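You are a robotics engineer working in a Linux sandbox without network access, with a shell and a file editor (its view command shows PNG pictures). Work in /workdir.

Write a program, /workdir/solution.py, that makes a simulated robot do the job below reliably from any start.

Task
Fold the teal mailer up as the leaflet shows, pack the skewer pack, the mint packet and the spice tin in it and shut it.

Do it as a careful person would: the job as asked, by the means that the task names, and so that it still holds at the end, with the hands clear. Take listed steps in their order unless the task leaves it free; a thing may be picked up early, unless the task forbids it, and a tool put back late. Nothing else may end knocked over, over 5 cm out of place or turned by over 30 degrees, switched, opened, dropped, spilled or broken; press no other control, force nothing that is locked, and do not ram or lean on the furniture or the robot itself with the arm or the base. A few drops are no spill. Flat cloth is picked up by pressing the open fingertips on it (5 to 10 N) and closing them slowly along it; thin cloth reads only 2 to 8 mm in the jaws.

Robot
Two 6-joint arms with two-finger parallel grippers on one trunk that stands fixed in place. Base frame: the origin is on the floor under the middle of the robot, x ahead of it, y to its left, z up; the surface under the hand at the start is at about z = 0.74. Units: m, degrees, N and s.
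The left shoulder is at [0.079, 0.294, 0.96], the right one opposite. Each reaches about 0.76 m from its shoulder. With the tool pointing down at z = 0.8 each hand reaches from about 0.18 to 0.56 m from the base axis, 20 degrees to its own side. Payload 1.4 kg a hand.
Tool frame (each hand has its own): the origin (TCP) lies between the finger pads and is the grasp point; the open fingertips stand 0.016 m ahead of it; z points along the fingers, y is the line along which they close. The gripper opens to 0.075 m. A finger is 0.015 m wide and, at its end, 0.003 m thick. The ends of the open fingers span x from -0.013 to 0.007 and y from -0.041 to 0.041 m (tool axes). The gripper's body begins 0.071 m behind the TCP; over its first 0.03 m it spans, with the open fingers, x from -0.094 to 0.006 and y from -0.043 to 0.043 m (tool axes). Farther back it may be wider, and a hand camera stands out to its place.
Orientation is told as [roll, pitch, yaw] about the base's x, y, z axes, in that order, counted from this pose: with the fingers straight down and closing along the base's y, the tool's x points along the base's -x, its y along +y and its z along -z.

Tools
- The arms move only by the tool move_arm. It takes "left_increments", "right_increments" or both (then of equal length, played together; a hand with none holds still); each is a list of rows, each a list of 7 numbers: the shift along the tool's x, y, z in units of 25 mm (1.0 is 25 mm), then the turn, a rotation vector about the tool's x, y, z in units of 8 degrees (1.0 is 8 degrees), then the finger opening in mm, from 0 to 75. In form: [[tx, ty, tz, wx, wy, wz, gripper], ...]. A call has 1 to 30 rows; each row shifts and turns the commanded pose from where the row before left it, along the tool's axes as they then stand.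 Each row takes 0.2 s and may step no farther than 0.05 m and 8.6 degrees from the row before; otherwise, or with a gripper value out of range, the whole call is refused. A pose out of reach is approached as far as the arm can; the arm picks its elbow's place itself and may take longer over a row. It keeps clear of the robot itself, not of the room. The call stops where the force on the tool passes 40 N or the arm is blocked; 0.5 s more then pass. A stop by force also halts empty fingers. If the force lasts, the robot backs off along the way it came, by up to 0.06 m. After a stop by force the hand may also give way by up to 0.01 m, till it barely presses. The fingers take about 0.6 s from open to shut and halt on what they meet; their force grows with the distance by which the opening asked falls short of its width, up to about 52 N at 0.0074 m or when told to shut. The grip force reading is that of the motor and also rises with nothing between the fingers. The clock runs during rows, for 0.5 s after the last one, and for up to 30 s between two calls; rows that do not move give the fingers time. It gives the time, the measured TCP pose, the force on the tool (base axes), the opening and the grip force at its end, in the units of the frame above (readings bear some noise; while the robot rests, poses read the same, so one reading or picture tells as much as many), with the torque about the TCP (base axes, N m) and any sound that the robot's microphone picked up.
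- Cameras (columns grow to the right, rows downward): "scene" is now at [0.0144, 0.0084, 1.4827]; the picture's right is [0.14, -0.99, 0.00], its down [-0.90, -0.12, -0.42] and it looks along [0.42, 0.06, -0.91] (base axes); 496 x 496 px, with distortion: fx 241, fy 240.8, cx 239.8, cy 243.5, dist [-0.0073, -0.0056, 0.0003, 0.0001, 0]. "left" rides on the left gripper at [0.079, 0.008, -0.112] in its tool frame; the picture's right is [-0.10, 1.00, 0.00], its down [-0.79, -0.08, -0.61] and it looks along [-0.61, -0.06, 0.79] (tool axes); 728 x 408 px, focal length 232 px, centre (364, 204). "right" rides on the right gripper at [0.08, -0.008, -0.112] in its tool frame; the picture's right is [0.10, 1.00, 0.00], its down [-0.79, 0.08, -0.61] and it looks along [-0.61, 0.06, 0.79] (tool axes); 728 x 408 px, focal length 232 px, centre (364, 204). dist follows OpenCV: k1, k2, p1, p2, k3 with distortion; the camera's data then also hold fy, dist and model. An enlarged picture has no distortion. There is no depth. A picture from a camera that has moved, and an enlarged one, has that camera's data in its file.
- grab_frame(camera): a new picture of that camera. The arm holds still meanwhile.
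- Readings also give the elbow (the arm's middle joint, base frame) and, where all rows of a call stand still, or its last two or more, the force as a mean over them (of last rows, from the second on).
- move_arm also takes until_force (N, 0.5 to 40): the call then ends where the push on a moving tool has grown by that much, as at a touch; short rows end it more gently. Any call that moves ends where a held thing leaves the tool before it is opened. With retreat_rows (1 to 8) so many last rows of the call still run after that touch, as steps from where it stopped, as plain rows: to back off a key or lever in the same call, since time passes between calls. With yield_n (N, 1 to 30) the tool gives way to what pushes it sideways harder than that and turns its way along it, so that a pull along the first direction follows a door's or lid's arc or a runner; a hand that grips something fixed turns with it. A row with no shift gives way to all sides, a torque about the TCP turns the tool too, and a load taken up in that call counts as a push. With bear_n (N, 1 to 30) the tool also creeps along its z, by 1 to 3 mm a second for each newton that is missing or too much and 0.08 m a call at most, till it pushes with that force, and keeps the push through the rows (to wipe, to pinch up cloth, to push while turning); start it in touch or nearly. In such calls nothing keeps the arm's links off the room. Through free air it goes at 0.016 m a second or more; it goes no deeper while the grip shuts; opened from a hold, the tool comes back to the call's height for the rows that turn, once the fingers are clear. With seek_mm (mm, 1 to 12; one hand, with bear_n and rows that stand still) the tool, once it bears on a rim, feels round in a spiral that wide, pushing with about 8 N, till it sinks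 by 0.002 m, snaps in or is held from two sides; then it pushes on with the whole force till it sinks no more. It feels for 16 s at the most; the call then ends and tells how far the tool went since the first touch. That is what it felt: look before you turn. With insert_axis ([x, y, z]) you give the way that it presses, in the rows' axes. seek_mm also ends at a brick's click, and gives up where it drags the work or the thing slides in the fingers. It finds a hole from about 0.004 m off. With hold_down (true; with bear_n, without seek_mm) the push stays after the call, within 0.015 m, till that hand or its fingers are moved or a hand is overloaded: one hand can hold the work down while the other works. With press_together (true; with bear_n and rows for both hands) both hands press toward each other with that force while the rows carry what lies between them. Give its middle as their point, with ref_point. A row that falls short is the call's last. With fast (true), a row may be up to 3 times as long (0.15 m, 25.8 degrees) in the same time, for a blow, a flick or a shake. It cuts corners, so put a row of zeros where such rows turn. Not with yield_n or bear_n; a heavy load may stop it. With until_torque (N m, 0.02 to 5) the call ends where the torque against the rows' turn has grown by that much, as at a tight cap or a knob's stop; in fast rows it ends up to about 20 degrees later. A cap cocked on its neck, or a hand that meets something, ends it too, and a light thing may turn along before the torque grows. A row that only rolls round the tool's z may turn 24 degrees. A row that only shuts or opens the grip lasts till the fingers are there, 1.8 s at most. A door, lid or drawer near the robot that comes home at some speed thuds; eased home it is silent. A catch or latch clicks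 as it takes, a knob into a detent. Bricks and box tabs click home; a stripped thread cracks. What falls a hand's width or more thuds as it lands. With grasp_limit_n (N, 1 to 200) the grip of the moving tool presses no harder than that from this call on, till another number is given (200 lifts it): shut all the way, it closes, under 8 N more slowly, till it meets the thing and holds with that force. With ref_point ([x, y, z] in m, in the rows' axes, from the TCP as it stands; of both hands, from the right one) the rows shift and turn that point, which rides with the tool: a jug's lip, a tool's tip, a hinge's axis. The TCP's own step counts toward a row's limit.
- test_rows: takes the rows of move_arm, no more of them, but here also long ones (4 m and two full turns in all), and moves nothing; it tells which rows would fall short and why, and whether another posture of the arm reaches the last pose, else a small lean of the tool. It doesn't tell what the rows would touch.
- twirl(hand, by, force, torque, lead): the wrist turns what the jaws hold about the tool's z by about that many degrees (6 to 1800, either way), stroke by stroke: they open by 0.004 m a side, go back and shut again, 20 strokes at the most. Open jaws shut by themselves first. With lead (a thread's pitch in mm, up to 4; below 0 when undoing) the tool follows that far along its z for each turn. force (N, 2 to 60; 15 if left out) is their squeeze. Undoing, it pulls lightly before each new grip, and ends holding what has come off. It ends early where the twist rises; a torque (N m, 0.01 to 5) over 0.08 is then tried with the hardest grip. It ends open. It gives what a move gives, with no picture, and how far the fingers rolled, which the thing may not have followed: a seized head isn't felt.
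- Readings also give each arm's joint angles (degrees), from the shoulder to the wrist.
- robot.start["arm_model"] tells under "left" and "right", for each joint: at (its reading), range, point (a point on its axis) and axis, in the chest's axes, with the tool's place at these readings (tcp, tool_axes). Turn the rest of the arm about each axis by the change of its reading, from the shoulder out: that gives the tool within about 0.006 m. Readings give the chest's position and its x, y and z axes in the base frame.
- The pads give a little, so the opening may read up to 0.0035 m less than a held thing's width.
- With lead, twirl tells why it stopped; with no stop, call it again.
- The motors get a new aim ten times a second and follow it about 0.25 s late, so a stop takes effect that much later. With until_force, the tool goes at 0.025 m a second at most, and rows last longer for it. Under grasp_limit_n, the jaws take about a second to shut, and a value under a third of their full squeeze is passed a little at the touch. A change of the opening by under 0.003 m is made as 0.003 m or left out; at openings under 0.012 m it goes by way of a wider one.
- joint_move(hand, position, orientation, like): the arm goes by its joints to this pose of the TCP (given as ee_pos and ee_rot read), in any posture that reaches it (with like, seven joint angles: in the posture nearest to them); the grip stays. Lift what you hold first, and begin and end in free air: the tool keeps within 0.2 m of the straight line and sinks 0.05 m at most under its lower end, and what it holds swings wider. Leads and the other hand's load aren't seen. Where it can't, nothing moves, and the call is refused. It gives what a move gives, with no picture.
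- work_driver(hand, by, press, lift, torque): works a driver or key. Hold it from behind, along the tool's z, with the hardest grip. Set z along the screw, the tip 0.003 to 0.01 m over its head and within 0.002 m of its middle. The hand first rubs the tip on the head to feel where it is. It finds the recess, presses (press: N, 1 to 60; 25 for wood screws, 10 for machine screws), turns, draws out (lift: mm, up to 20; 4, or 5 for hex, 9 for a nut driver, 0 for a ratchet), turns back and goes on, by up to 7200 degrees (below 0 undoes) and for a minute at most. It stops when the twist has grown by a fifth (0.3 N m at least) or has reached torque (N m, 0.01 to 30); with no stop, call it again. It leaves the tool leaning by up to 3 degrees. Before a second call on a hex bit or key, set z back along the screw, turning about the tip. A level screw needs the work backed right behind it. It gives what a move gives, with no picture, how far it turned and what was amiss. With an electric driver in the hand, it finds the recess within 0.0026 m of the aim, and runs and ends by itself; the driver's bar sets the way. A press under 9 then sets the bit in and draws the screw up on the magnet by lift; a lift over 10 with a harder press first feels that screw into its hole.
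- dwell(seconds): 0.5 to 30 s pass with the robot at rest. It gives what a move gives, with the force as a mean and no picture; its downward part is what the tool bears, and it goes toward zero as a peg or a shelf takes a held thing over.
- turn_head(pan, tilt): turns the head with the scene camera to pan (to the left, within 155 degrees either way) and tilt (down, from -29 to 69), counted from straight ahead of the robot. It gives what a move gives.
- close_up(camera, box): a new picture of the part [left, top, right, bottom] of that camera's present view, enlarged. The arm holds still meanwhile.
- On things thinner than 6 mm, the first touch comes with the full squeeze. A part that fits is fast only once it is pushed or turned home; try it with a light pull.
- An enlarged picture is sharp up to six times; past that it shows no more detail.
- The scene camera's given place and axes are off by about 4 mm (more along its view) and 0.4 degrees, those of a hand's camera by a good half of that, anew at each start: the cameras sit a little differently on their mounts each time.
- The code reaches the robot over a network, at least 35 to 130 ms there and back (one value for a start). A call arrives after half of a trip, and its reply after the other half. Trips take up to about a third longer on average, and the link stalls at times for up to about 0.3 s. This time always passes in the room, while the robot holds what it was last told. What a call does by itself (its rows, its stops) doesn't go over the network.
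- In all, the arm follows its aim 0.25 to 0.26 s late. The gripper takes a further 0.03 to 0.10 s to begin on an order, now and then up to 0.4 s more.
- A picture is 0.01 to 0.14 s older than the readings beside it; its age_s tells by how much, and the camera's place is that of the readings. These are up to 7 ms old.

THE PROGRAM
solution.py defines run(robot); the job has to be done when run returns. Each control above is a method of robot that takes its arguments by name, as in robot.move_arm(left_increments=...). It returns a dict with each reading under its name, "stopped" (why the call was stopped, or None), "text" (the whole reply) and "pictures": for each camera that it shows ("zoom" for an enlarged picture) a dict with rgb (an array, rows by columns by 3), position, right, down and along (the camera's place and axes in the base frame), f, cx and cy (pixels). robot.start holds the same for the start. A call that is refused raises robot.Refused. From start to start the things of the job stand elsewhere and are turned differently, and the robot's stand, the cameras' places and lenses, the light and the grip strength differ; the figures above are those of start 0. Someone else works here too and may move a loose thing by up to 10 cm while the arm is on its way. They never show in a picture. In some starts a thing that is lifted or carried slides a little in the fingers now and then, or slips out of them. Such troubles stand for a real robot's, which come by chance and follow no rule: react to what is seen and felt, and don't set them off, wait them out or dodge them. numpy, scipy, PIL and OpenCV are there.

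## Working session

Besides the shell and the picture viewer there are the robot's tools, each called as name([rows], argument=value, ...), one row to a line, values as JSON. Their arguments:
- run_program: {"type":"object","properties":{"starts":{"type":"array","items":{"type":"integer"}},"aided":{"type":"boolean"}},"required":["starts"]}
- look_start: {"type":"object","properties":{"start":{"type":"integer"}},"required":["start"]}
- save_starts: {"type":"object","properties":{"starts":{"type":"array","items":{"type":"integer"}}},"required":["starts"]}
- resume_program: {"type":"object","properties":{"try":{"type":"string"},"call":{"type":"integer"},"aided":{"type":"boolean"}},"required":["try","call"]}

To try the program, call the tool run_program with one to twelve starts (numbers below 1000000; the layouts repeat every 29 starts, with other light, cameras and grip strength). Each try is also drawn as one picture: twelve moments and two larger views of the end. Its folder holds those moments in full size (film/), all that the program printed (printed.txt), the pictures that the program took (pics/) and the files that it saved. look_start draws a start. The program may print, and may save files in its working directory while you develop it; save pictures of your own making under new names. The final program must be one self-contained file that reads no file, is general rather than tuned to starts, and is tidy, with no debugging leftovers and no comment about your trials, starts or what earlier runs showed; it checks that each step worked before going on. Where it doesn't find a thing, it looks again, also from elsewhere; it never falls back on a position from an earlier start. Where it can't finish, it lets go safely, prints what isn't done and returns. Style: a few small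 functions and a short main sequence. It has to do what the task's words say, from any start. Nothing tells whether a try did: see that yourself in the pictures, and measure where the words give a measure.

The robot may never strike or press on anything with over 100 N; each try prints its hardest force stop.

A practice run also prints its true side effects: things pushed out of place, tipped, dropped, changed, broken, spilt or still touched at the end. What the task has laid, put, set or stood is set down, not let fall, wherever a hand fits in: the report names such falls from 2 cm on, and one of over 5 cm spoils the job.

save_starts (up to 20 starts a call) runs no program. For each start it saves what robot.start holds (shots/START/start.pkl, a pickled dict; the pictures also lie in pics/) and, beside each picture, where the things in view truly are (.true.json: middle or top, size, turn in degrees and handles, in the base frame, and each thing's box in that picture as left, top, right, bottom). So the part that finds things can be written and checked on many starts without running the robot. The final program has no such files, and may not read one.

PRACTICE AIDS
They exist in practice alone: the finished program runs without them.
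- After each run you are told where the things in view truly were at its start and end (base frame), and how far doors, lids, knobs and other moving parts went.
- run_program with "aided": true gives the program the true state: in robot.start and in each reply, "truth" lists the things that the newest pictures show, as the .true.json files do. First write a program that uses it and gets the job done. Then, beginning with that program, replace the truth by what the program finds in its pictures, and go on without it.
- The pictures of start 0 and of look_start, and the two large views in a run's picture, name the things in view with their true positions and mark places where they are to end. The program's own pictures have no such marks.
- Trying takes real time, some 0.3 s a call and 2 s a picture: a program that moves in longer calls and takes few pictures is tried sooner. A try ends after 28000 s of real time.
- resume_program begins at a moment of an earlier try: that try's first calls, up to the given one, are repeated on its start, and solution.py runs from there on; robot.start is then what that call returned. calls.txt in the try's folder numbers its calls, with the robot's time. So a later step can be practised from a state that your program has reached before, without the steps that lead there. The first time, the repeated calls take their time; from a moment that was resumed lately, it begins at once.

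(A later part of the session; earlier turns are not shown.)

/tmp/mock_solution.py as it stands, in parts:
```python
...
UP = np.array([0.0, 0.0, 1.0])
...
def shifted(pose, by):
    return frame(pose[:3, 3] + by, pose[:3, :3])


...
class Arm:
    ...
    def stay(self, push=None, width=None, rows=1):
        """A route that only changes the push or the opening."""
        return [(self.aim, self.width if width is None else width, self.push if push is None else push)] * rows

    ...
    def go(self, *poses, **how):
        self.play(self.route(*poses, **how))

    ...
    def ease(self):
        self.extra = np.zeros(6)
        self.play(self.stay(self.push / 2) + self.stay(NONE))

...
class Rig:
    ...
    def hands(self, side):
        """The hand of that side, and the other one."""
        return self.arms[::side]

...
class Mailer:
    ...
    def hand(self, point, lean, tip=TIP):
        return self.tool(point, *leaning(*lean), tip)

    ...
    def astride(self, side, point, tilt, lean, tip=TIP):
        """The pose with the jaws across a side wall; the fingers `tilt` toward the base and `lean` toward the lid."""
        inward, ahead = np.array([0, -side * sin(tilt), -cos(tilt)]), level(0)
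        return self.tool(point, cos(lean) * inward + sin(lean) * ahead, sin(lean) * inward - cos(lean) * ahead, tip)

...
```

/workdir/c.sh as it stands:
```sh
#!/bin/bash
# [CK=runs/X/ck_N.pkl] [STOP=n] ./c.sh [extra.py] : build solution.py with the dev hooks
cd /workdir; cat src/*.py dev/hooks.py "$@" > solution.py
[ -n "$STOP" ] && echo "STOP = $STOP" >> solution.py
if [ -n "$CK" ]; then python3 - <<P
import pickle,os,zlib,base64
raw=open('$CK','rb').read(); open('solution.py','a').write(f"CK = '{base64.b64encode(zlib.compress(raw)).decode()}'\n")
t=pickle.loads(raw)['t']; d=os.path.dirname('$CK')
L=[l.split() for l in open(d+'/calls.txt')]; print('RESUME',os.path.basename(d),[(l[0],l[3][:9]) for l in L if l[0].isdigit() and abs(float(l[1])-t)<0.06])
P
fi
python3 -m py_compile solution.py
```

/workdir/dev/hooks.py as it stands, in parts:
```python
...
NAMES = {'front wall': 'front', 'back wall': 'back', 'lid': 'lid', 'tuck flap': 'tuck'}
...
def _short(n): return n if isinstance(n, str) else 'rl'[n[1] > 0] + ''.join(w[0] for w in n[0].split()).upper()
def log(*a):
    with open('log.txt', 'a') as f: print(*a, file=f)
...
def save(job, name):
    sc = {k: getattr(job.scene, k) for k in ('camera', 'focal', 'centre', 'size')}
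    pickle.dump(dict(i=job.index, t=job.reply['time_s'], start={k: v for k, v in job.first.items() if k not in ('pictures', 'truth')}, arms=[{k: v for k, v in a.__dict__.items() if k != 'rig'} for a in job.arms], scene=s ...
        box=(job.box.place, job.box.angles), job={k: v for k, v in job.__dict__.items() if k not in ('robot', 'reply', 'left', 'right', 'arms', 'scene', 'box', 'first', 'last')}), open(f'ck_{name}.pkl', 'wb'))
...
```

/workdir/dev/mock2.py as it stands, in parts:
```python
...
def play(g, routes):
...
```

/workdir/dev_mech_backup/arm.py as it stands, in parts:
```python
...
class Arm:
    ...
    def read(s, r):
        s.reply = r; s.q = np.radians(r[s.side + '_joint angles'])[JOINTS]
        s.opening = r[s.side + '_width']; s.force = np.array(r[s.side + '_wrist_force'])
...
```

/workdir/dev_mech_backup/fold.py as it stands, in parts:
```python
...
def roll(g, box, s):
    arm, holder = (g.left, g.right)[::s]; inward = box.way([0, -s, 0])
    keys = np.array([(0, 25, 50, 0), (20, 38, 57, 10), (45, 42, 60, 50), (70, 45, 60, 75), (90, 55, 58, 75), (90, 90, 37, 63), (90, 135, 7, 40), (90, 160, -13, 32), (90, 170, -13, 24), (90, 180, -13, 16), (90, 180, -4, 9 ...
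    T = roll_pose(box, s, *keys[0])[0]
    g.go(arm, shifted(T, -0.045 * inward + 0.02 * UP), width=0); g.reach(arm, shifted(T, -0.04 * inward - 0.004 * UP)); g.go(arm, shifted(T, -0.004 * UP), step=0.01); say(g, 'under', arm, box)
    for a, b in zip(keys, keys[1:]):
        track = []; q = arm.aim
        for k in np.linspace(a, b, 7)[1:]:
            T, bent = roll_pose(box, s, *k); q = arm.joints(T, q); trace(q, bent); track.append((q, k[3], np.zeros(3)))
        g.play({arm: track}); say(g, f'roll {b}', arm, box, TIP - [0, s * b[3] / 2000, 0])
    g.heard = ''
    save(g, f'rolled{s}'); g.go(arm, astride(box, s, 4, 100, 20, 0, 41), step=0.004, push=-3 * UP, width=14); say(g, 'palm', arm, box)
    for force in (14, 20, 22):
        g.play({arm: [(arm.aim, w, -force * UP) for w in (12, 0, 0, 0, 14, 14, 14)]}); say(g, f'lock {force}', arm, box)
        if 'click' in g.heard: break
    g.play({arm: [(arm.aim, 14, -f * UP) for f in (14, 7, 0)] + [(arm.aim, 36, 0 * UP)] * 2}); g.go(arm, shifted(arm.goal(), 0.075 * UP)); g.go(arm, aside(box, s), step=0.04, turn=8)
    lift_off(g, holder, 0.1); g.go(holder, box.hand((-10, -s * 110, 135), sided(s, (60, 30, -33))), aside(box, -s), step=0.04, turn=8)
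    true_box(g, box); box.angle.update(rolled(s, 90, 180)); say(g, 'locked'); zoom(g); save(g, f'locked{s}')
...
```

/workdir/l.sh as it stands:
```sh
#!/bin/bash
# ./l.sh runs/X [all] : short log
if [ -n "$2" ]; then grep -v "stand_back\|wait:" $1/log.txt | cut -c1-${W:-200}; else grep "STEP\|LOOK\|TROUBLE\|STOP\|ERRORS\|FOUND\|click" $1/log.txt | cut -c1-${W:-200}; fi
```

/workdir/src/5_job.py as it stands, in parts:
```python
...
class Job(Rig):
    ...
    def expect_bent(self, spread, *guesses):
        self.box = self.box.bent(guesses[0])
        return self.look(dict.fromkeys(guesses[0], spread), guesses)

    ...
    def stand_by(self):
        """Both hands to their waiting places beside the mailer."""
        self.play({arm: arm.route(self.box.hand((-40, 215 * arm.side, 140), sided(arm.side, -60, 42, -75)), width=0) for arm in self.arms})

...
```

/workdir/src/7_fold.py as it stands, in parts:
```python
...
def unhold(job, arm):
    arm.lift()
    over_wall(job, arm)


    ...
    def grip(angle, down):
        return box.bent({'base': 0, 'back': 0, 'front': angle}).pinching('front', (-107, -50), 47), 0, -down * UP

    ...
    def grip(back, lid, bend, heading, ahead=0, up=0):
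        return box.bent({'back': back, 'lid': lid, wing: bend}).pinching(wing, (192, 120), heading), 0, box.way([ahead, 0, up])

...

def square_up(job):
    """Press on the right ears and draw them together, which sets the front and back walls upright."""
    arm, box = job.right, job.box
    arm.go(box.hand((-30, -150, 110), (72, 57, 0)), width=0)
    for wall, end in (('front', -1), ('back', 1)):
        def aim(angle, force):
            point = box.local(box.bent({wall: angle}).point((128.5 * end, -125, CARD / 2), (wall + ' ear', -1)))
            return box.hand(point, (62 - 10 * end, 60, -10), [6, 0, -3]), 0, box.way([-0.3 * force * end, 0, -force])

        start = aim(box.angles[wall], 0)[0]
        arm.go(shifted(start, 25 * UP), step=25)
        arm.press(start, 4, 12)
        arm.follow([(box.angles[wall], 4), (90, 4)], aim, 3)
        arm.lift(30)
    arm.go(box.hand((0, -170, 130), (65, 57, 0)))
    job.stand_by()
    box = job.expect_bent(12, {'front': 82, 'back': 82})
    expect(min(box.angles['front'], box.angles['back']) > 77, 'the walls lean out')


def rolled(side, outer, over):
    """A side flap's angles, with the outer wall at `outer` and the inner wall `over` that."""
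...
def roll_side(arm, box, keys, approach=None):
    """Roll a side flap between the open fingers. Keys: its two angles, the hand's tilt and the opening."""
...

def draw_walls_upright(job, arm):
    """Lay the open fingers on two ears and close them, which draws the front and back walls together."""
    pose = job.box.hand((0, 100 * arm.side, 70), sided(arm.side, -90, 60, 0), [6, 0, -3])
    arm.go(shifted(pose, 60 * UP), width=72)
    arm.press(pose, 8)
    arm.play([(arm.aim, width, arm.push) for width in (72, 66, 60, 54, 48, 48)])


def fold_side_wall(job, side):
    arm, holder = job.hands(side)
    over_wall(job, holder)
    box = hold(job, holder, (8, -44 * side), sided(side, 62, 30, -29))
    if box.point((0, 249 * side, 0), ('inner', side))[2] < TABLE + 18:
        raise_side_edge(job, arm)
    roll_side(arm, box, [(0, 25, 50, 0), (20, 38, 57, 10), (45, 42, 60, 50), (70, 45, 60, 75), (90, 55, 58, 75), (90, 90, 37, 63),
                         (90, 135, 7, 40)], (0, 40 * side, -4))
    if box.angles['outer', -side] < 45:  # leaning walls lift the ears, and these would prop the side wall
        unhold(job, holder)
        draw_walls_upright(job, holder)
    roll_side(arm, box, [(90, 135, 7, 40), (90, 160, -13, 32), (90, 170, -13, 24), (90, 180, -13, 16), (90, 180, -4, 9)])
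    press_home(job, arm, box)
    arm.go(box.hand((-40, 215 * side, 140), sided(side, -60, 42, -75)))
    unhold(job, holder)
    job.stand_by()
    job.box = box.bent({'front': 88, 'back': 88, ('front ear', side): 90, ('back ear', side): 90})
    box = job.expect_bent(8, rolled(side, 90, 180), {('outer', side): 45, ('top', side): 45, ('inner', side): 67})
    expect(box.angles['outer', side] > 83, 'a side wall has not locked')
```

```bash
cd /workdir && grep -n -i -B14 -A5 click runs/057_start0/log.txt | cut -c1-250 | head -40; echo; ./l.sh runs/071_start12 all | tail -40 | cut -c1-200; cat runs/072_start12/printed.txt | head
```

```text
1-467 under front=88 back=88 lFE=90 lO=90 lT=86 lI=94 rFE=90 rT=25 rI=5 x=434 y=-2 yaw=3 | p3,-225,17 e3,-5,1 r-1,-1,0 F5,-4,-5 
2-469 roll [20. 38. 57. 10.] rBE=96 rO=14 rT=35 rI=9 | p3,-204,64 e3,-6,-2 r-1,0,-1 F4,-2,-6 w9.2 
3-471 roll [45. 42. 60. 50.] rO=36 rT=42 rI=12 | p3,-164,99 e3,-6,-1 r-1,0,-1 F2,-3,3 
4-473 roll [70. 45. 60. 75.] rO=65 rT=41 | p2,-111,117 e2,-3,3 r0,-1,0 F1,-4,6 w74.6 
5-474 roll [90. 55. 58. 75.] rO=90 rT=40 rI=11 | p3,-67,110 e3,-2,8 r0,-2,0 F-5,-4,6 
6-476 roll [90. 90. 37. 63.] rT=67 rI=15 | p7,-57,86 e7,-3,10 r1,-2,-1 F-2,-3,-2 
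7-478 roll [ 90. 135.   7.  40.] rBE=95 rT=99 rI=26 | p9,-66,54 e9,-1,10 r1,-2,-1 F-5,-6,3 
8-480 roll [ 90. 160. -13.  32.] rBE=93 rI=52 | p10,-78,44 e10,2,11 r2,-2,-1 F-6,-8,3 
9-482 roll [ 90. 170. -13.  24.] rBE=92 rI=61 | p10,-86,45 e10,2,13 r1,-2,-1 F-1,1,10 w25.7 
10-484 roll [ 90. 180. -13.  16.] rFE=93 rBE=93 rT=74 rI=96 x=436 | p13,-92,47 e13,2,16 r2,-2,-1 F1,2,8 w18.7 
11-486 roll [ 90. 180.  -4.   9.] rFE=90 rBE=90 rT=71 rI=109 | p13,-98,48 e13,-3,18 r0,-3,-1 F2,2,5 w10.3 
12-488 palm rT=72 | p13,-102,29 e9,-2,9 r0,-2,0 F-2,0,11 w8.6 
13:SOUND 490.2 click, click
14:490 lock 14 front=89 back=89 lT=85 rT=90 rI=90 | p3,-100,16 e-1,0,-4 r0,1,1 F2,0,16 w13.4 ['click, click']
15-502 locked lW=12 |  

  579 press:273<raise_side_edge:1223 L p0,240,2 e0,1,-3 w40 F-4,0,5 |
  581 raise_side_edge:1225<_step:1589 L p1,234,2 e1,5,0 w40 F-8,6,6 |
  582 raise_side_edge:1226<_step:1589 L p1,225,3 e1,-4,1 w40 F-7,6,4 |
  583 follow:306<raise_side_edge:1227 L p1,225,12 e1,-3,-4 w41 F8,4,-3 | lO=2
  584 follow:306<raise_side_edge:1227 L p1,223,25 e2,0,-7 w41 F8,5,-2 | lT=6 lI=6
  586 follow:306<raise_side_edge:1227 L p1,219,40 e1,4,-8 w40 F9,6,0 | lT=11 lI=10
  587 follow:306<raise_side_edge:1227 L p0,209,53 e0,7,-8 w40 F9,6,0 | lO=0 lT=21 lI=18
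  589 follow:306<raise_side_edge:1227 L p0,194,68 e0,6,-3 w40 F6,5,4 | lT=24 lI=34
  589 follow:306<raise_side_edge:1227 L p0,189,71 e0,5,-2 w40 F7,5,4 | lI=39
  594 follow:306<raise_side_edge:1229 L p1,217,45 e1,1,0 w40 F-8,-1,1 | lT=12 lI=23
  595 raise_side_edge:1230<_step:1589 L p1,255,47 e1,-1,2 w40 F6,1,-1 | lT=9 lI=19
  597 roll_side:1246<_step:1589 L p-9,260,32 e-9,-4,-8 w0 F1,0,3 |
  598 reach:249<roll_side:1247 L p-7,254,13 e-7,-5,-3 w0 F0,3,2 |
  599 reach:259<roll_side:1247 L p5,258,19 e5,-1,3 w0 F-2,0,-3 |
  599 reach:259<roll_side:1247 L p4,259,18 e4,0,2 w0 F3,0,-5 |
  600 reach:259<roll_side:1247 L p-3,258,14 e-3,-1,-2 w0 F4,1,-6 |
  601 reach:259<roll_side:1247 L p-2,259,15 e-2,-1,-1 w0 F-1,-4,-3 |
  602 roll_side:1248<_step:1589 L p-2,219,16 e-2,0,0 w0 F2,4,3 | lO=2 lT=12 lI=24
  605 follow:306<roll_side:1250 L p-1,204,57 e-1,4,-5 w9 F3,3,-5 | lO=16 lT=16 lI=29
  607 follow:306<roll_side:1250 L p0,174,77 e0,3,-2 w50 F3,5,4 | lO=42 lT=18 lI=32
  608 follow:306<roll_side:1250 L p-1,130,82 e-1,2,1 w75 F-4,3,5 | lO=69
  610 follow:306<roll_side:1250 L p0,85,75 e0,1,4 w75 F-6,4,6 | lO=91 lT=20 lI=34
  612 follow:306<roll_side:1250 L p9,79,66 e9,0,9 w62 F-2,2,-2 | lFE=98 lBE=100 lT=37 lI=49
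  614 follow:306<roll_side:1250 L p9,83,50 e9,-2,9 w41 F-5,5,4 | lFE=94 lBE=94 lT=67 lI=64
  616 follow:306<roll_side:1250 L p9,90,44 e9,-6,7 w32 F-5,6,3 | lBE=92 lT=76 lI=80
  618 follow:306<roll_side:1250 L p11,97,45 e11,-2,11 w24 F-1,-1,7 | lFE=91 lBE=90 lT=73 lI=95
  621 follow:306<roll_side:1250 L p12,101,46 e12,-1,14 w15 F-2,0,1 | lT=68 lI=112  STOP stopped in row 6 (left hand): the held thing left the tool; the commanded pose is now the measured one
  621 relax:363<follow:306 |
  622 relax:363<follow:306 |
  624 follow:306<roll_side:1250 L p10,98,44 e10,-4,12 w15 F2,1,7 R p6,-46,4 e-2,-1,-1 w0 F-5,-2,18 |
  626 follow:306<roll_side:1250 L p12,98,45 e12,-1,14 w9 F1,-1,5 | lT=59 lI=120
  627 _step:1591 L p9,97,36 e5,-2,8 w14 F2,-5,2 | lT=64 lI=110
  628 grip:289<_step:1593 L p10,99,35 e6,0,7 w9 F1,-2,2 | lT=66 lI=114
  630 _step:1593 L p10,98,36 e6,-1,8 w9 F0,-2,1 |
  631 _step:1594 L p10,99,34 e6,0,14 w9 F-5,2,15 |
  633 _step:1596 L p9,98,33 e5,-1,13 w9 F-4,0,19 |
  634 _step:1596 L p7,98,31 e3,-1,11 w9 F-6,2,22 |
  635 _step:1596 L p5,99,27 e1,0,7 w9 F-5,1,26 |
  636 _step:1596 L p1,100,23 e-3,1,3 w9 F-5,1,29 |
  637 _step:1596 L p0,100,22 e-4,1,2 w9 F-6,0,32 |
the arm stopped: stopped in row 6 (left hand): the force on the tool passed its limit at 40 N (the readings are from after the stop); the commanded pose is now the measured one
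Not done: lock the left wall, lock the right wall, pack the skewer pack, pack the mint packet, pack the spice tin, fold the tuck flap, fold the left wing, fold the right wing, shut the lid
```

```bash
cd /workdir && for s in 0 6 12 23; do echo == $s; grep -n "press_home" -B4 -A2 runs/070_start$s/log.txt | grep -v relax | cut -c1-190; done; echo; grep -v "^{" runs/056_start0/log.txt | tail -32 | cut -c1-200
```

```text
== 0
== 6
== 12
== 23

438 hold front=88 back=88 lFE=90 lBE=90 lO=90 lT=86 lI=94 lW=12 rFE=90 rBE=96 x=434 y=-2 yaw=3 | p9,43,7 e1,1,2 r0,0,0 F-4,1,21 
444 down  | p-1,-258,0 e-1,1,-2 r0,0,0 F2,-1,7 
446 in  | p-1,-256,0 e-1,-7,0 r-1,0,0 F0,-9,8 w40.7 
447 go rO=2 | p-3,-246,8 e-3,2,-6 r0,1,0 F6,-4,-3 w40.5 
449 go rT=6 rI=6 | p-1,-243,25 e-1,-1,-5 r-1,0,0 F10,-4,-2 w40.5 
450 go rO=4 rT=12 rI=11 | p-2,-238,38 e-2,-3,-6 r-1,1,0 F10,-6,-1 w40.5 
452 go rT=21 rI=15 | p-2,-230,51 e-2,-8,-6 r-2,1,0 F9,-6,0 w40.5 
453 go rO=0 rT=41 | p-3,-215,63 e-3,-8,-3 r-2,1,0 F8,-5,2 
454 go rT=45 rI=16 | p-3,-211,66 e-3,-7,-2 r-2,1,0 F7,-6,3 
458 go rT=22 rI=4 | p-1,-239,41 e-1,-4,-2 r-1,0,0 F-9,0,1 
459 raised  |  
467 under rT=26 rI=6 | p3,-224,18 e3,-5,1 r-1,-1,0 F3,-4,-5 
469 roll [20. 38. 57. 10.] rO=15 rT=35 rI=9 | p2,-202,64 e2,-5,-3 r-1,0,-1 F5,-4,-4 w9.0 
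471 roll [45. 42. 60. 50.] rO=38 rT=42 rI=12 | p1,-162,98 e1,-5,-3 r0,0,-1 F3,-4,2 
473 roll [70. 45. 60. 75.] rO=66 rT=41 | p1,-110,117 e1,-2,3 r0,-1,0 F1,-2,6 w74.6 
475 roll [90. 55. 60. 75.] rO=90 rT=40 rI=11 | p3,-68,108 e3,-4,6 r0,-1,0 F-5,-5,7 
477 roll [90. 90. 45. 68.] rT=61 rI=14 | p12,-58,92 e12,-4,15 r1,-3,-1 F-1,-3,-3 w69.1 
478 roll [ 90. 135.  22.  44.] rBE=95 rT=99 rI=22 | p14,-66,59 e14,-1,15 r2,-3,-1 F-1,-4,-2 w41.8 
480 roll [ 90. 180.   0.  12.] rBE=90 rI=62 | p15,-90,46 e15,4,16 r3,-3,-2 F-7,-8,6 w17.8 
482 palm  | p14,-97,44 e10,3,24 r2,-2,-1 F-7,-4,21 w17.8 
484 lock 14 rT=98 rI=63 | p11,-98,39 e7,2,19 r1,-2,-1 F-8,-5,28 w18.3 
486 lock 20 rI=64 | p8,-99,37 e4,1,17 r1,-2,-1 F-11,-7,33 w18.0 
488 lock 22 rT=97 rI=65 | p7,-100,35 e3,0,15 r0,-2,-1 F-11,-8,35 w18.0 
STOP stopped in row 2 (right hand): the force on the tool passed its limit at 40 N (the reading [] [(array([ 32.7,  33.1, 122.3, -10.9, 107.1,  22. ]), array([ 32.5,  32.8, 122.4, -11.1, 107.5,  21.3]
```

```bash
cd /workdir && for s in 0 6 12 23; do echo == $s; grep -n "STEP 9" runs/070_start$s/log.txt;  awk '/STEP 9/,/STEP 11/' runs/070_start$s/log.txt | grep -v relax | grep -A9 "lI=\(9\|10\|11\)[0-9]" | grep -v "reach\|raise_side" | cut -c1-170 | head -40; done
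```

```text
== 0
== 6
== 12
340:560 STEP 9 lock the left wall
  620 follow:306<roll_side:1248 L p11,96,45 e11,-2,11 w24 F0,0,1 | lFE=90 lBE=90 lO=89 lT=73 lI=96 x=433  STOP stopped in row 6 (left hand): the held thing left the tool;
  623 follow:306<roll_side:1248 L p10,95,43 e10,-4,9 w24 F3,0,5 R p5,-44,4 e-3,0,-1 w0 F-4,-3,17 |
  625 follow:306<roll_side:1248 L p11,100,45 e11,-3,12 w15 F-1,0,1 | lT=69 lI=111  STOP stopped in row 6 (left hand): the held thing left the tool; the commanded pose is 
  628 follow:306<roll_side:1248 L p10,98,43 e10,-4,11 w15 F3,0,7 R p4,-46,3 e-4,-2,-2 w0 F1,0,20 |
  630 follow:306<roll_side:1248 L p11,96,44 e11,-3,13 w10 F3,-3,4 | lT=60 lI=119
  631 roll_side:1249<fold_side_wall:1266 L p0,98,19 e-4,-2,-1 w12 F1,-3,10 | lT=69 lI=109
  633 roll_side:1251<fold_side_wall:1266 L p-4,96,15 e-8,-4,-5 w14 F1,-3,19 |
  635 roll_side:1251<fold_side_wall:1266 L p-7,97,13 e-11,-3,-7 w14 F0,0,24 |
  637 roll_side:1251<fold_side_wall:1266 L p-9,97,10 e-13,-3,-10 w14 F1,1,25 |
  639 ease:277<roll_side:1254 L p-1,96,19 e-5,-4,-1 w15 F0,0,7 |
  640 roll_side:1255<fold_side_wall:1266 L p2,95,20 e-2,-5,0 w36 F1,-1,4 |
  641 roll_side:1256<fold_side_wall:1266 L p3,96,91 e-1,-4,-4 w36 F-1,1,-5 |
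  644 fold_side_wall:1267 L p-37,218,133 e3,3,-7 w36 F-6,-1,0 | lBE=88 lT=44 lI=67
  644 ease:277<lift:280 R p9,-42,7 e1,2,2 w0 F-2,-3,7 |
  646 lift:281<unhold:1047 R p15,-39,115 e7,6,10 w0 F-1,-1,-2 |
--
746 LOOK fold_side_wall:1271 [434.3  14.    3.4] d-2,-6,-1 front=83 back=85 lFE=94(90) lBE=91 lW=9 lO=97(40) lT=91(45) lI=91(66) rFE=89 rBE=90 rO=104(51) rT=89(44) rI=89(
746 STEP 11 pack the skewer pack
== 23
```

```bash
cd /workdir && cat > dev/x1.py <<'E'

def fine(job, tag):
    T = {t['name'].replace('teal mailer ', ''): t for t in job.last.get('truth', [])}
    log('     ', tag, ' '.join(f"{_short(n)}={T[k]['now']:.1f}" for k, n in NAMES.items() if k in T and _short(n) in ('front', 'back', 'lO', 'lT', 'lI', 'lFE', 'lBE', 'rO', 'rT', 'rI')), f"w={job.left.opening:.1f} g={job.reply['left_gripper_force']}")

def press_home(job, arm, box):
    job.heard = ''
    fine(job, 'start')
    arm.go(box.astride(arm.side, (4, 100 * arm.side, 22), 0, 41), step=4, push=-3 * UP, width=14); fine(job, 'down')
    for force in (6, 10, 14, 18):
        arm.play(arm.stay(-force * UP, rows=2)); fine(job, f'F{force}')
    for force in (18, 23):
        for width in (0, 6, 9, 12, 15):
            arm.play(arm.stay(-force * UP, width, rows=3)); fine(job, f'F{force} w{width}')
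            if 'click' in job.heard: break
        if 'click' in job.heard: break
    holder = job.hands(arm.side)[1]
    if 'click' not in job.heard:
        unhold(job, holder); fine(job, 'unhold')
        holder.go(box.hand((-10, 10, 110), (90, 45, 180)), width=75) if False else None
    arm.ease()
    arm.play(arm.stay(width=36, rows=2)); fine(job, 'open')
    arm.go(shifted(arm.goal, 75 * UP), step=25); fine(job, 'up')
E
STOP=10 CK=runs/070_start12/ck_9.pkl ./c.sh dev/x1.py
```

```text
RESUME 070_start12 [('387', 'move_arm')]
```

resume_program(try="070_start12", call=387, aided=true)

```text
start 12: the program ran to its end; ended at 662 s after 70 calls; force stops 0; side effects: none; picture: runs/073_start12/film.png
truly, at the start (base frame, m): teal mailer middle [0.276, 0.117, 0.741], turned -91.0 degrees; skewer pack middle [0.376, -0.327, 0.748], turned -115.0 degrees; teal mailer inside top [0.28, 0.117, 0.743], turned -91.0 degrees; mint packet middle [0.438, 0.386, 0.748], turned 128.0 degrees; spice tin middle [0.227, 0.463, 0.748], turned 122.0 degrees; teal mailer right outer wall middle [0.274, -0.022, 0.741], turned to 0.0 degrees (shut 90.0, open 0.0); teal mailer right front ear middle [0.178, -0.009, 0.741], turned to -0.0 degrees (shut 90.0, open 0.0); teal mailer right wall top middle [0.273, -0.061, 0.741], turned to 0.0 degrees (shut 90.0, open 0.0); teal mailer front wall middle [0.179, 0.119, 0.741], turned to 0.0 degrees (shut 90.0, open 0.0); teal mailer right back ear middle [0.37, -0.012, 0.741], turned to 0.0 degrees (shut 90.0, open 0.0); teal mailer back wall middle [0.373, 0.115, 0.741], turned to -0.0 degrees (shut 90.0, open 0.0); teal mailer right inner wall middle [0.273, -0.099, 0.741], turned to 0.0 degrees (shut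 90.0, open 0.0); teal mailer left inner wall middle [0.28, 0.333, 0.741], turned to 0.0 degrees (shut 90.0, open 0.0); teal mailer left wall top middle [0.279, 0.295, 0.741], turned to 0.0 degrees (shut 90.0, open 0.0); teal mailer right lid wing middle [0.467, -0.005, 0.741], turned to 0.0 degrees (shut 90.0, open 0.0); teal mailer left outer wall middle [0.278, 0.256, 0.741], turned to 0.0 degrees (shut 90.0, open 0.0)
truly, at the end (base frame, m): teal mailer middle [0.433, 0.003, 0.741], turned -84.0 degrees; skewer pack middle [0.375, -0.426, 0.748], turned -116.0 degrees; teal mailer inside top [0.437, 0.004, 0.743], turned -84.0 degrees; mint packet middle [0.483, 0.441, 0.748], turned 129.0 degrees; spice tin middle [0.287, 0.47, 0.748], turned 121.0 degrees
truly, parts that move: teal mailer right outer wall turns from 90 (shut) to 0 (open) degrees: 0 at the start, 0 to 0.9 on the way, 0.2 at the end; teal mailer right front ear turns from 90 (shut) to 0 (open) degrees: -0 at the start, -0 to 93 on the way, 83.4 at the end; teal mailer right wall top turns from 90 (shut) to 0 (open) degrees: 0 at the start, -0.1 to 0 on the way, 0 at the end; teal mailer front wall turns from 90 (shut) to 0 (open) degrees: 0 at the start, 0 to 91.2 on the way, 82.8 at the end; teal mailer right back ear turns from 90 (shut) to 0 (open) degrees: 0 at the start, 0 to 94.9 on the way, 77.8 at the end; teal mailer back wall turns from 90 (shut) to 0 (open) degrees: -0 at the start, -0 to 83.8 on the way, 82.3 at the end; teal mailer right inner wall turns from 90 (shut) to 0 (open) degrees: 0 at the start, 0 to 0 on the way, 0 at the end; teal mailer left inner wall turns from 90 (shut) to 0 (open) degrees: 0 at the start, 0 to 112.3 on the way, 60.3 at the end
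the arm stopped: stopped in row 2 (left hand): the arm was blocked; the commanded pose is now the measured one
Not done: lock the left wall, lock the right wall, pack the skewer pack, pack the mint packet, pack the spice tin, fold the tuck flap, fold the left wing, fold the right wing, shut the lid
```

```bash
cd /workdir; d=$(ls -d runs/* | tail -1); awk '/draw_walls/,0' $d/log.txt | cut -c1-170 | sed 's/<fold_side_wall:[0-9]*//'
```

```text
  618 draw_walls_upright:1267 R p0,-88,117 e0,-8,-9 w72 F-9,1,0 | lO=89
  620 reach:249<press:272 R p0,-83,80 e0,-2,0 w72 F1,1,4 |
  621 reach:259<press:272 R p4,-80,80 e4,1,1 w72 F8,-1,-3 | lFE=90
  622 reach:259<press:272 R p-1,-81,79 e-1,0,0 w72 F-2,0,-3 | lBE=90
  624 press:273<draw_walls_upright:1268 R p-2,-80,68 e-2,1,2 w72 F-2,-1,11 | lT=81 rBE=95
  626 draw_walls_upright:1269 R p-2,-81,63 e-2,-1,-2 w48 F-4,1,10 | front=91 rFE=88 rBE=90
  628 follow:306<roll_side:1248 L p7,90,43 e7,-5,6 w32 F-4,6,3 | lT=99 lI=58
  630 follow:306<roll_side:1248 L p10,94,43 e10,-5,9 w25 F-2,0,7 | lBE=92 lT=87 lI=77 rBE=92
  632 follow:306<roll_side:1248 L p14,95,45 e14,-8,12 w17 F3,-4,4 | lFE=92 lT=69 lI=106 rFE=93 x=435 y=15 yaw=2
  635 follow:306<roll_side:1248 L p15,94,44 e15,-5,14 w10 F3,-4,4 | lFE=90 lBE=90 lI=112
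      start lFE=90.0 lBE=90.0 lO=90.3 lT=67.7 lI=112.3 rO=0.5 rT=-0.1 w=9.6 g=10.4
  636 press_home:1591 L p12,93,31 e8,-7,9 w14 F-1,-2,10 | lT=72 lI=102
      down front=91.2 lFE=89.6 lBE=89.7 lO=89.6 lT=71.6 lI=102.5 rO=0.4 rT=-0.1 w=14.2 g=4.3
  637 press_home:1593 L p13,92,29 e9,-8,7 w14 F-1,0,2 |   STOP stopped in row 2 (left hand): the held thing left the tool; the commanded pose is now t
  638 relax:363<press_home:1593 |
  639 relax:363<press_home:1593 |
  640 press_home:1593 L p10,90,27 e6,-10,5 w14 F-3,3,8 R p-2,-81,64 e-2,0,-2 w48 F-1,1,3 |
      F6 front=91.2 lFE=89.6 lBE=89.7 lO=89.6 lT=71.6 lI=102.6 rO=0.3 rT=-0.1 w=14.2 g=3.3
  641 press_home:1593 L p7,91,23 e3,-9,1 w14 F-1,2,10 |
      F10 front=91.2 lFE=89.6 lBE=89.7 lO=89.6 lT=71.6 lI=102.6 rO=0.3 rT=-0.1 w=14.4 g=5.1
  642 press_home:1593 L p6,90,20 e2,-10,-2 w15 F1,0,10 | rFE=91
      F14 front=91.2 lFE=89.6 lBE=89.7 lO=89.6 lT=71.6 lI=102.7 rO=0.3 rT=-0.1 w=14.6 g=6.0
  643 press_home:1593 L p9,90,22 e5,-10,0 w15 F0,1,3 |   STOP stopped in row 2 (left hand): the arm was blocked; the commanded pose is now the measure
  644 relax:363<press_home:1593 |
  645 relax:363<press_home:1593 |
TROUBLE the arm stopped: stopped in row 2 (left hand): the arm was blocked; the commanded pose is now the measured one press_home:1593
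  646 relax:363<retreat:1465 |
  646 relax:363<retreat:1465 |
  648 grip:289<retreat:1468 L p10,90,23 e0,-1,1 w34 F0,0,0 |
  649 retreat:1469 L p-18,86,51 e-1,-6,0 w34 F5,-3,-2 | lT=64 lI=79 rFE=87 rBE=86 x=431 y=19 yaw=4
  650 ease:277<lift:280 L p-19,87,51 e-2,-5,-1 w34 F6,-3,-3 | front=89 lO=87 rFE=85
  651 lift:281<retreat:1471 L p-13,85,127 e4,-7,6 w34 F-1,3,-2 | front=83 back=82 lO=51 lT=51 lI=60 rBE=84 x=433 y=4 yaw=6
  652 grip:289<retreat:1468 R p-2,-79,67 e0,1,1 w68 F0,-1,-1 |
  653 retreat:1469 R p3,-118,83 e5,-4,-2 w68 F0,0,-3 | lBE=87 rFE=83 rBE=78
  654 ease:277<lift:280 R p-1,-119,83 e0,-5,-2 w68 F-1,2,-4 |
  655 lift:281<retreat:1471 R p7,-117,161 e9,-2,6 w68 F-1,2,-1 |
  662 stand_back:795<retreat:1473 L p-241,515,216 e0,-1,-4 w34 F0,0,-5 R p-321,-535,221 e0,1,0 w68 F3,-6,1 |
```

```bash
cd /workdir && for s in 0 12; do echo == $s; awk '/STEP 3/,/STEP 5/' runs/070_start$s/log.txt | grep -v "relax\|reach\|raise_front" | sed 's/<fold_[a-z_]*:[0-9]*//' | cut -c1-150 | grep -v "hold:\|stand_by" ; done | head -120
```

```text
== 0
182 STEP 3 fold the front wall
  234 fold_front_wall:1093 R p-110,-52,82 e-2,-2,-5 w75 F-1,2,5 |
  240 fold_front_wall:1095 R p-80,-50,25 e0,0,-1 w75 F-6,-1,3 |
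  241 fold_front_wall:1097 R p-71,-48,52 e12,2,10 w3 F2,1,-4 | front=42 back=15 lO=2 rO=2 base=15
  242 pinch:284 R p-71,-49,51 e12,1,10 w3 F3,2,-3 |
  244 ease:277 L p105,-3,7 e1,-3,2 w0 F3,1,4 |
  246 fold_front_wall:1100 L p80,206,120 e6,6,-5 w0 F-1,0,-4 | front=44 y=12 base=13
  248 follow:306 R p-57,-52,41 e4,-2,-6 w3 F-5,0,3 | front=78 x=433 base=9
  250 follow:306 R p-31,-55,25 e9,-5,-17 w3 F-7,1,3 | front=112 lO=0 x=450 y=10 base=2
  251 follow:306 R p-18,-52,17 e6,-2,-10 w3 F-12,-1,7 | front=136 rO=0 x=457 base=0
  252 follow:306 R p-13,-46,16 e7,4,-5 w4 F-12,-1,9 | front=140 lFE=-5 rFE=-5 x=465 y=13 yaw=-6
  262 wait:333 | front=142 lFE=-11 rFE=-11
  265 follow:306 R p-59,-61,31 e-5,-11,-15 w3 F8,1,-3 | front=98 rFE=-1 x=427 y=0 yaw=-1 base=4
  266 ease:277<let_go:292 R p-53,-58,38 e0,-8,-9 w3 F6,0,-3 | front=94 x=434 y=2 base=7
  267 let_go:293 R p-50,-57,38 e3,-7,-8 w40 F4,0,-3 | front=85 base=10
  268 let_go:294 R p-44,-95,82 e3,-1,-4 w40 F-1,2,-5 | lFE=-1 x=436 base=14
268 LOOK expect_bent:791 [439.7   0.3  -1.9] d4,-2,0 base=14 front=84 back=14 | 
268 STEP 4 fold the back wall
  271 fold_back_wall:1111 L p184,203,134 e4,3,4 w40 F-8,-2,1 |
  272 ease:277<lift:280 R p-52,-85,83 e-1,-3,-4 w40 F0,2,-4 |
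  273 lift:281 R p-44,-83,147 e6,0,1 w40 F-2,1,-2 |
  289 fold_back_wall:1126 L p176,155,34 e1,0,4 w40 F-13,0,5 |
  290 fold_back_wall:1127 L p187,112,33 e1,0,3 w40 F-14,1,6 |
  292 fold_back_wall:1129 L p184,117,43 e1,0,-8 w14 F15,-2,-6 | back=19 lW=12
  294 pinch:284 L p182,115,46 e-1,-1,-5 w2 F14,-1,-5 | back=15 lid=2 lW=29
  298 follow:306 L p95,117,117 e0,-1,-11 w2 F11,-2,-6 | back=70 lid=-1 lW=22
  300 follow:306 L p61,118,119 e-2,0,-13 w2 F9,-2,3 | back=88 lW=16
  300 ease:277<lift:280 R p12,-15,7 e3,3,2 w0 F-1,0,6 |
  302 lift:281 R p14,-13,108 e6,5,3 w0 F0,0,-3 | back=83 lid=3 lW=14 x=430
  304 fold_back_wall:1134 R p92,-226,102 e2,-6,-8 w0 F-7,4,0 | yaw=1
  306 follow:306 L p23,118,117 e-10,-1,-12 w2 F6,-1,5 | lW=8 x=421 y=-1 yaw=3
  307 follow:306 L p-7,118,108 e-12,-2,-11 w2 F1,0,9 | lid=-3 x=419
  309 follow:306 L p-26,119,96 e-10,-1,-10 w2 F-1,-1,10 | front=83 back=125 lid=-5 lW=5 x=415 y=3 yaw=-1
  310 follow:306 L p-41,119,83 e-5,-1,-5 w2 F-1,0,9 | back=135 x=412 yaw=-3
  312 follow:306 L p-45,121,69 e7,1,5 w2 F-6,-4,10 | back=139 lid=8 lBE=-5 lW=3 rBE=-5 x=410 yaw=-7
  313 insist:268 L p-47,120,67 e5,0,4 w2 F-1,1,9 | lBE=-8 rBE=-8
  315 insist:268 L p-47,120,66 e5,0,3 w2 F0,0,8 | back=141 lid=6 lBE=-10 rBE=-10
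  316 insist:268 L p-49,121,66 e4,1,2 w2 F2,1,7 | lid=4 lBE=-12 rBE=-12
  318 insist:268 L p-49,120,65 e3,0,2 w2 F1,0,8 |
  319 insist:268 L p-49,120,65 e3,0,2 w2 F1,1,8 |
  320 insist:268 L p-51,121,65 e1,1,2 w2 F3,2,8 | back=143 lBE=-14 rBE=-14
  323 follow:306 L p37,119,118 e-4,0,-13 w2 F-6,1,2 | lid=2 lBE=-1 lO=2 lW=16 rBE=-1 x=421 yaw=-1 base=2
  324 ease:277<let_go:292 L p39,119,119 e-2,0,-12 w2 F-5,0,0 | x=424 y=1
  326 let_go:293 L p39,119,120 e-1,0,-11 w40 F-4,0,0 | lO=0 lW=12 base=0
  327 let_go:294 L p27,177,139 e3,1,-2 w40 F0,-1,-4 |
327 LOOK fold_back_wall:1140 [429.2  -0.1   0.2] d6,-1,0 front=83 back=83(143) lBE=-3 lW=12 | 
327 STEP 5 centre the mailer
== 12
189 STEP 3 fold the front wall
  243 fold_front_wall:1093 R p-111,-60,79 e-4,-10,-10 w75 F0,0,3 |
  250 fold_front_wall:1095 R p-80,-51,28 e-1,-1,-1 w75 F-6,-1,4 |
  252 fold_front_wall:1097 R p-70,-48,57 e12,2,15 w6 F4,2,-4 | front=34 back=18 lO=2 rO=2 x=438 base=18
  253 pinch:284 R p-68,-49,57 e15,1,16 w2 F5,2,-2 | front=39
  255 ease:277 L p105,-1,8 e0,-1,3 w0 F-5,3,6 |
  257 fold_front_wall:1100 L p75,200,118 e0,0,-7 w0 F0,0,-4 | front=41 x=436 y=59
  259 follow:306 R p-57,-51,43 e4,-1,-4 w2 F-6,-1,3 | front=79 x=439 base=9
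  260 follow:306 R p-29,-50,27 e11,0,-15 w2 F-11,-2,2 | front=112 rO=0 x=457 y=66 yaw=12 base=2
  262 follow:306 R p-22,-52,19 e2,-2,-8 w2 F-12,-4,7 | front=132 back=16 lO=0 x=468 y=53 yaw=0 base=0
  263 follow:306 R p-18,-51,17 e2,-1,-4 w2 F-9,-2,8 | front=138 lFE=-2 rFE=-2 x=475 y=51 yaw=-6
  273 wait:333 | lFE=-7 rFE=-7
  276 follow:306 R p-61,-58,37 e-7,-8,-9 w2 F7,3,-2 | front=98 lO=2 rFE=-1 x=434 y=48 yaw=10 base=4
  277 ease:277<let_go:292 R p-51,-55,43 e2,-5,-3 w2 F5,1,-3 | front=93 x=443 y=52 base=7
  278 let_go:293 R p-50,-55,44 e4,-5,-3 w40 F7,2,-2 | front=84 lO=0 base=11
  280 let_go:294 R p-49,-97,84 e-2,-3,-3 w40 F0,1,-3 | front=82 lFE=-1 x=445 base=15
280 LOOK expect_bent:791 [440.7  45.5   9.5] d-4,-7,0 base=15 front=83 back=15 | 
280 STEP 4 fold the back wall
  283 fold_back_wall:1111 L p179,198,129 e-1,-2,-1 w40 F0,0,4 |
  284 ease:277<lift:280 R p-54,-88,86 e-2,-3,0 w40 F3,2,-4 |
  285 lift:281 R p-48,-86,151 e4,-1,4 w40 F-1,1,-3 |
  298 fold_back_wall:1126 L p174,156,33 e0,1,1 w40 F-10,-1,5 |
  300 fold_back_wall:1127 L p185,112,33 e-1,0,1 w40 F-10,0,5 |
  302 fold_back_wall:1129 L p183,115,46 e1,-1,-7 w14 F10,0,-7 | back=19 lW=12
  303 pinch:284 L p181,113,51 e-1,-3,-2 w2 F8,0,-6 | back=15 lid=2 lW=29
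  307 follow:306 L p96,116,120 e1,-2,-8 w2 F10,-2,-8 | back=69 lid=-1 lW=23
  309 follow:306 L p59,118,120 e-3,-1,-12 w2 F8,0,0 | back=87 lW=15
  310 ease:277<lift:280 R p7,-17,7 e-2,0,2 w0 F-3,-1,8 |
  312 lift:281 R p13,-14,112 e4,4,7 w0 F0,0,-3 | back=77 lid=6 lW=10 x=431 y=43 yaw=16
  314 fold_back_wall:1134 R p87,-224,101 e-3,-4,-9 w0 F-14,3,0 |
  316 follow:306 L p18,119,118 e-15,0,-11 w2 F6,1,4 | lW=6 x=421
  317 follow:306 L p-9,118,112 e-15,-1,-7 w2 F0,3,12 | lid=8 lO=2 lW=8 x=411 yaw=12
  318 follow:306 L p-31,117,103 e-15,-2,-4 w2 F-2,4,11 | back=116 lid=3 lO=0 x=404 y=45 yaw=7
  320 follow:306 L p-47,116,84 e-11,-4,-4 w2 F0,3,8 | back=135 lid=-4 lW=5 x=411 y=43 yaw=5
  321 follow:306 L p-44,117,71 e8,-3,8 w2 F-4,-1,13 | back=139 lid=9 lBE=-5 lW=1 rBE=-5 x=422
  323 insist:268 L p-46,117,68 e6,-3,5 w2 F-3,-3,9 | back=141 lBE=-9 rBE=-9
  324 insist:268 L p-47,118,67 e6,-2,4 w2 F0,-2,11 | lid=6 lBE=-12 rBE=-12
  326 insist:268 L p-48,118,66 e4,-2,3 w2 F-1,-5,7 | back=143 lid=4 lBE=-14 rBE=-14
  327 insist:268 L p-48,119,65 e4,-1,2 w2 F0,-6,6 | lBE=-16 rBE=-16
  328 insist:268 L p-50,119,65 e2,-1,1 w2 F0,-5,4 | lBE=-18 rBE=-18
  330 insist:268 L p-50,119,65 e3,-1,1 w2 F2,-6,6 | lid=2
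  333 follow:306 L p37,119,120 e-4,0,-11 w2 F-5,0,2 | lid=0 lBE=-6 lO=2 lW=15 rBE=-6 x=431 y=46 yaw=11 base=2
  334 ease:277<let_go:292 L p39,119,122 e-2,0,-9 w2 F-5,-2,1 | x=434
  335 let_go:293 L p39,119,122 e-2,0,-9 w40 F-1,0,1 | lO=0 lW=10 base=0
  337 let_go:294 L p27,174,142 e3,-2,1 w40 F0,-3,-5 |
337 LOOK fold_back_wall:1140 [431.1  38.9  11.3] d-3,-6,0 front=81 back=83(144) lBE=-7 lW=10 rBE=-7 | 
337 STEP 5 centre the mailer
```

```bash
cd /workdir && python3 - <<'E'
import re
p='src/7_fold.py'; s=open(p).read()
s=s.replace('''def square_up(job):
    """Press on the right ears and draw them together, which sets the front and back walls upright."""
    arm, box = job.right, job.box
''','''def draw_walls_upright(job):
    """Press on each right ear and draw it inward, which pulls its wall along."""
    arm, box = job.right, job.box
''')
s=s.replace('''    arm.go(box.hand((0, -170, 130), (65, 57, 0)))
    job.stand_by()
    box = job.expect_bent(12''','''    arm.go(box.hand((0, -170, 130), (65, 57, 0)))


def square_up(job):
    draw_walls_upright(job)
    job.stand_by()
    box = job.expect_bent(12''')
a=s.index('def draw_walls_upright(job, arm):'); b=s.index('def fold_side_wall')
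s=s[:a]+s[b:]
s=s.replace('''                         (90, 135, 7, 40)], (0, 40 * side, -4))
    if box.angles['outer', -side] < 45:  # leaning walls lift the ears, and these would prop the side wall
        unhold(job, holder)
        draw_walls_upright(job, holder)
    roll_side(arm, box, [(90, 135, 7, 40), (90, 160, -13, 32), (90, 170, -13, 24), (90, 180, -13, 16), (90, 180, -4, 9)])
''','''                         (90, 135, 7, 40), (90, 160, -13, 32), (90, 170, -13, 24), (90, 180, -13, 16), (90, 180, -4, 9)],
              (0, 40 * side, -4))
''')
open(p,'w').write(s)
E
cat > dev/x1.py <<'E'

def fine(job, tag):
    T = {t['name'].replace('teal mailer ', ''): t for t in job.last.get('truth', [])}
    log('     ', tag, ' '.join(f"{_short(n)}={T[k]['now']:.1f}" for k, n in NAMES.items() if k in T and _short(n) in ('front', 'back', 'lO', 'lT', 'lI')), f"w={job.left.opening:.1f} g={job.reply['left_gripper_force']}")

def press_home(job, arm, box):
    job.heard = ''
    holder = job.hands(arm.side)[1]
    fine(job, 'start')
    arm.go(box.astride(arm.side, (4, 100 * arm.side, 24), 0, 41), step=4, width=15); fine(job, 'down')
    if arm.side > 0:
        arm.grip(0, 9); fine(job, 'clamp')
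        unhold(job, holder); fine(job, 'unhold')
        draw_walls_upright(job); fine(job, 'drawn')
    else:
        arm.grip(0, 9); fine(job, 'clamp')
    save(job, 'drawn')
    for force in (6, 10, 14, 17):
        if 'click' in job.heard: break
        with suppress(Trouble): arm.play(arm.stay(-force * UP, rows=2))
        fine(job, f'F{force}')
    for width in (12, 0, 12):
        if 'click' in job.heard: break
        with suppress(Trouble): arm.play(arm.stay(-16 * UP, width, rows=3))
        fine(job, f'w{width}')
    arm.ease()
    arm.grip(36); fine(job, 'open')
    arm.go(shifted(arm.goal, 75 * UP), step=25); fine(job, 'up')
E
STOP=11 CK=runs/070_start12/ck_9.pkl ./c.sh dev/x1.py
```

```text
RESUME 070_start12 [('387', 'move_arm')]
```

resume_program(try="070_start12", call=387, aided=true)

```text
start 12: the program ran to its end; ended at 780 s after 156 calls; force stops 1, the hardest at 40 N; side effects: none; picture: runs/074_start12/film.png
truly, at the start (base frame, m): teal mailer middle [0.276, 0.117, 0.741], turned -91.0 degrees; skewer pack middle [0.376, -0.327, 0.748], turned -115.0 degrees; teal mailer inside top [0.28, 0.117, 0.743], turned -91.0 degrees; mint packet middle [0.438, 0.386, 0.748], turned 128.0 degrees; spice tin middle [0.227, 0.463, 0.748], turned 122.0 degrees; teal mailer right outer wall middle [0.274, -0.022, 0.741], turned to 0.0 degrees (shut 90.0, open 0.0); teal mailer right front ear middle [0.178, -0.009, 0.741], turned to -0.0 degrees (shut 90.0, open 0.0); teal mailer right wall top middle [0.273, -0.061, 0.741], turned to 0.0 degrees (shut 90.0, open 0.0); teal mailer front wall middle [0.179, 0.119, 0.741], turned to 0.0 degrees (shut 90.0, open 0.0); teal mailer right back ear middle [0.37, -0.012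, 0.741], turned to 0.0 degrees (shut 90.0, open 0.0); teal mailer back wall middle [0.373, 0.115, 0.741], turned to -0.0 degrees (shut 90.0, open 0.0); teal mailer right inner wall middle [0.273, -0.099, 0.741], turned to 0.0 degrees (shut 90.0, open 0.0); teal mailer left inner wall middle [0.28, 0.333, 0.741], turned to 0.0 degrees (shut 90.0, open 0.0); teal mailer left wall top middle [0.279, 0.295, 0.741], turned to 0.0 degrees (shut 90.0, open 0.0); teal mailer right lid wing middle [0.467, -0.005, 0.741], turned to 0.0 degrees (shut 90.0, open 0.0); teal mailer left outer wall middle [0.278, 0.256, 0.741], turned to 0.0 degrees (shut 90.0, open 0.0)
truly, at the end (base frame, m): teal mailer middle [0.427, 0.028, 0.741], turned -89.0 degrees; skewer pack middle [0.375, -0.426, 0.748], turned -116.0 degrees; teal mailer inside top [0.431, 0.028, 0.743], turned -89.0 degrees; mint packet middle [0.483, 0.441, 0.748], turned 129.0 degrees; spice tin middle [0.287, 0.47, 0.748], turned 121.0 degrees
truly, parts that move: teal mailer right outer wall turns from 90 (shut) to 0 (open) degrees: 0 at the start, 0 to 90.4 on the way, 51.6 at the end; teal mailer right front ear turns from 90 (shut) to 0 (open) degrees: -0 at the start, -0 to 95.6 on the way, 88.9 at the end; teal mailer right wall top turns from 90 (shut) to 0 (open) degrees: 0 at the start, 0 to 99.2 on the way, 54.2 at the end; teal mailer front wall turns from 90 (shut) to 0 (open) degrees: 0 at the start, 0 to 88 on the way, 87.7 at the end; teal mailer right back ear turns from 90 (shut) to 0 (open) degrees: 0 at the start, 0 to 91.7 on the way, 88.8 at the end; teal mailer back wall turns from 90 (shut) to 0 (open) degrees: -0 at the start, -0 to 88.1 on the way, 87.7 at the end; teal mailer right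 inner wall turns from 90 (shut) to 0 (open) degrees: 0 at the start, 0 to 116.5 on the way, 60.5 at the end; teal mailer left inner wall turns from 90 (shut) to 0 (open) degrees: 0 at the start, 0 to 120.5 on the way, 93.3 at the end
a side wall has not locked
Not done: lock the right wall, pack the skewer pack, pack the mint packet, pack the spice tin, fold the tuck flap, fold the left wing, fold the right wing, shut the lid
```

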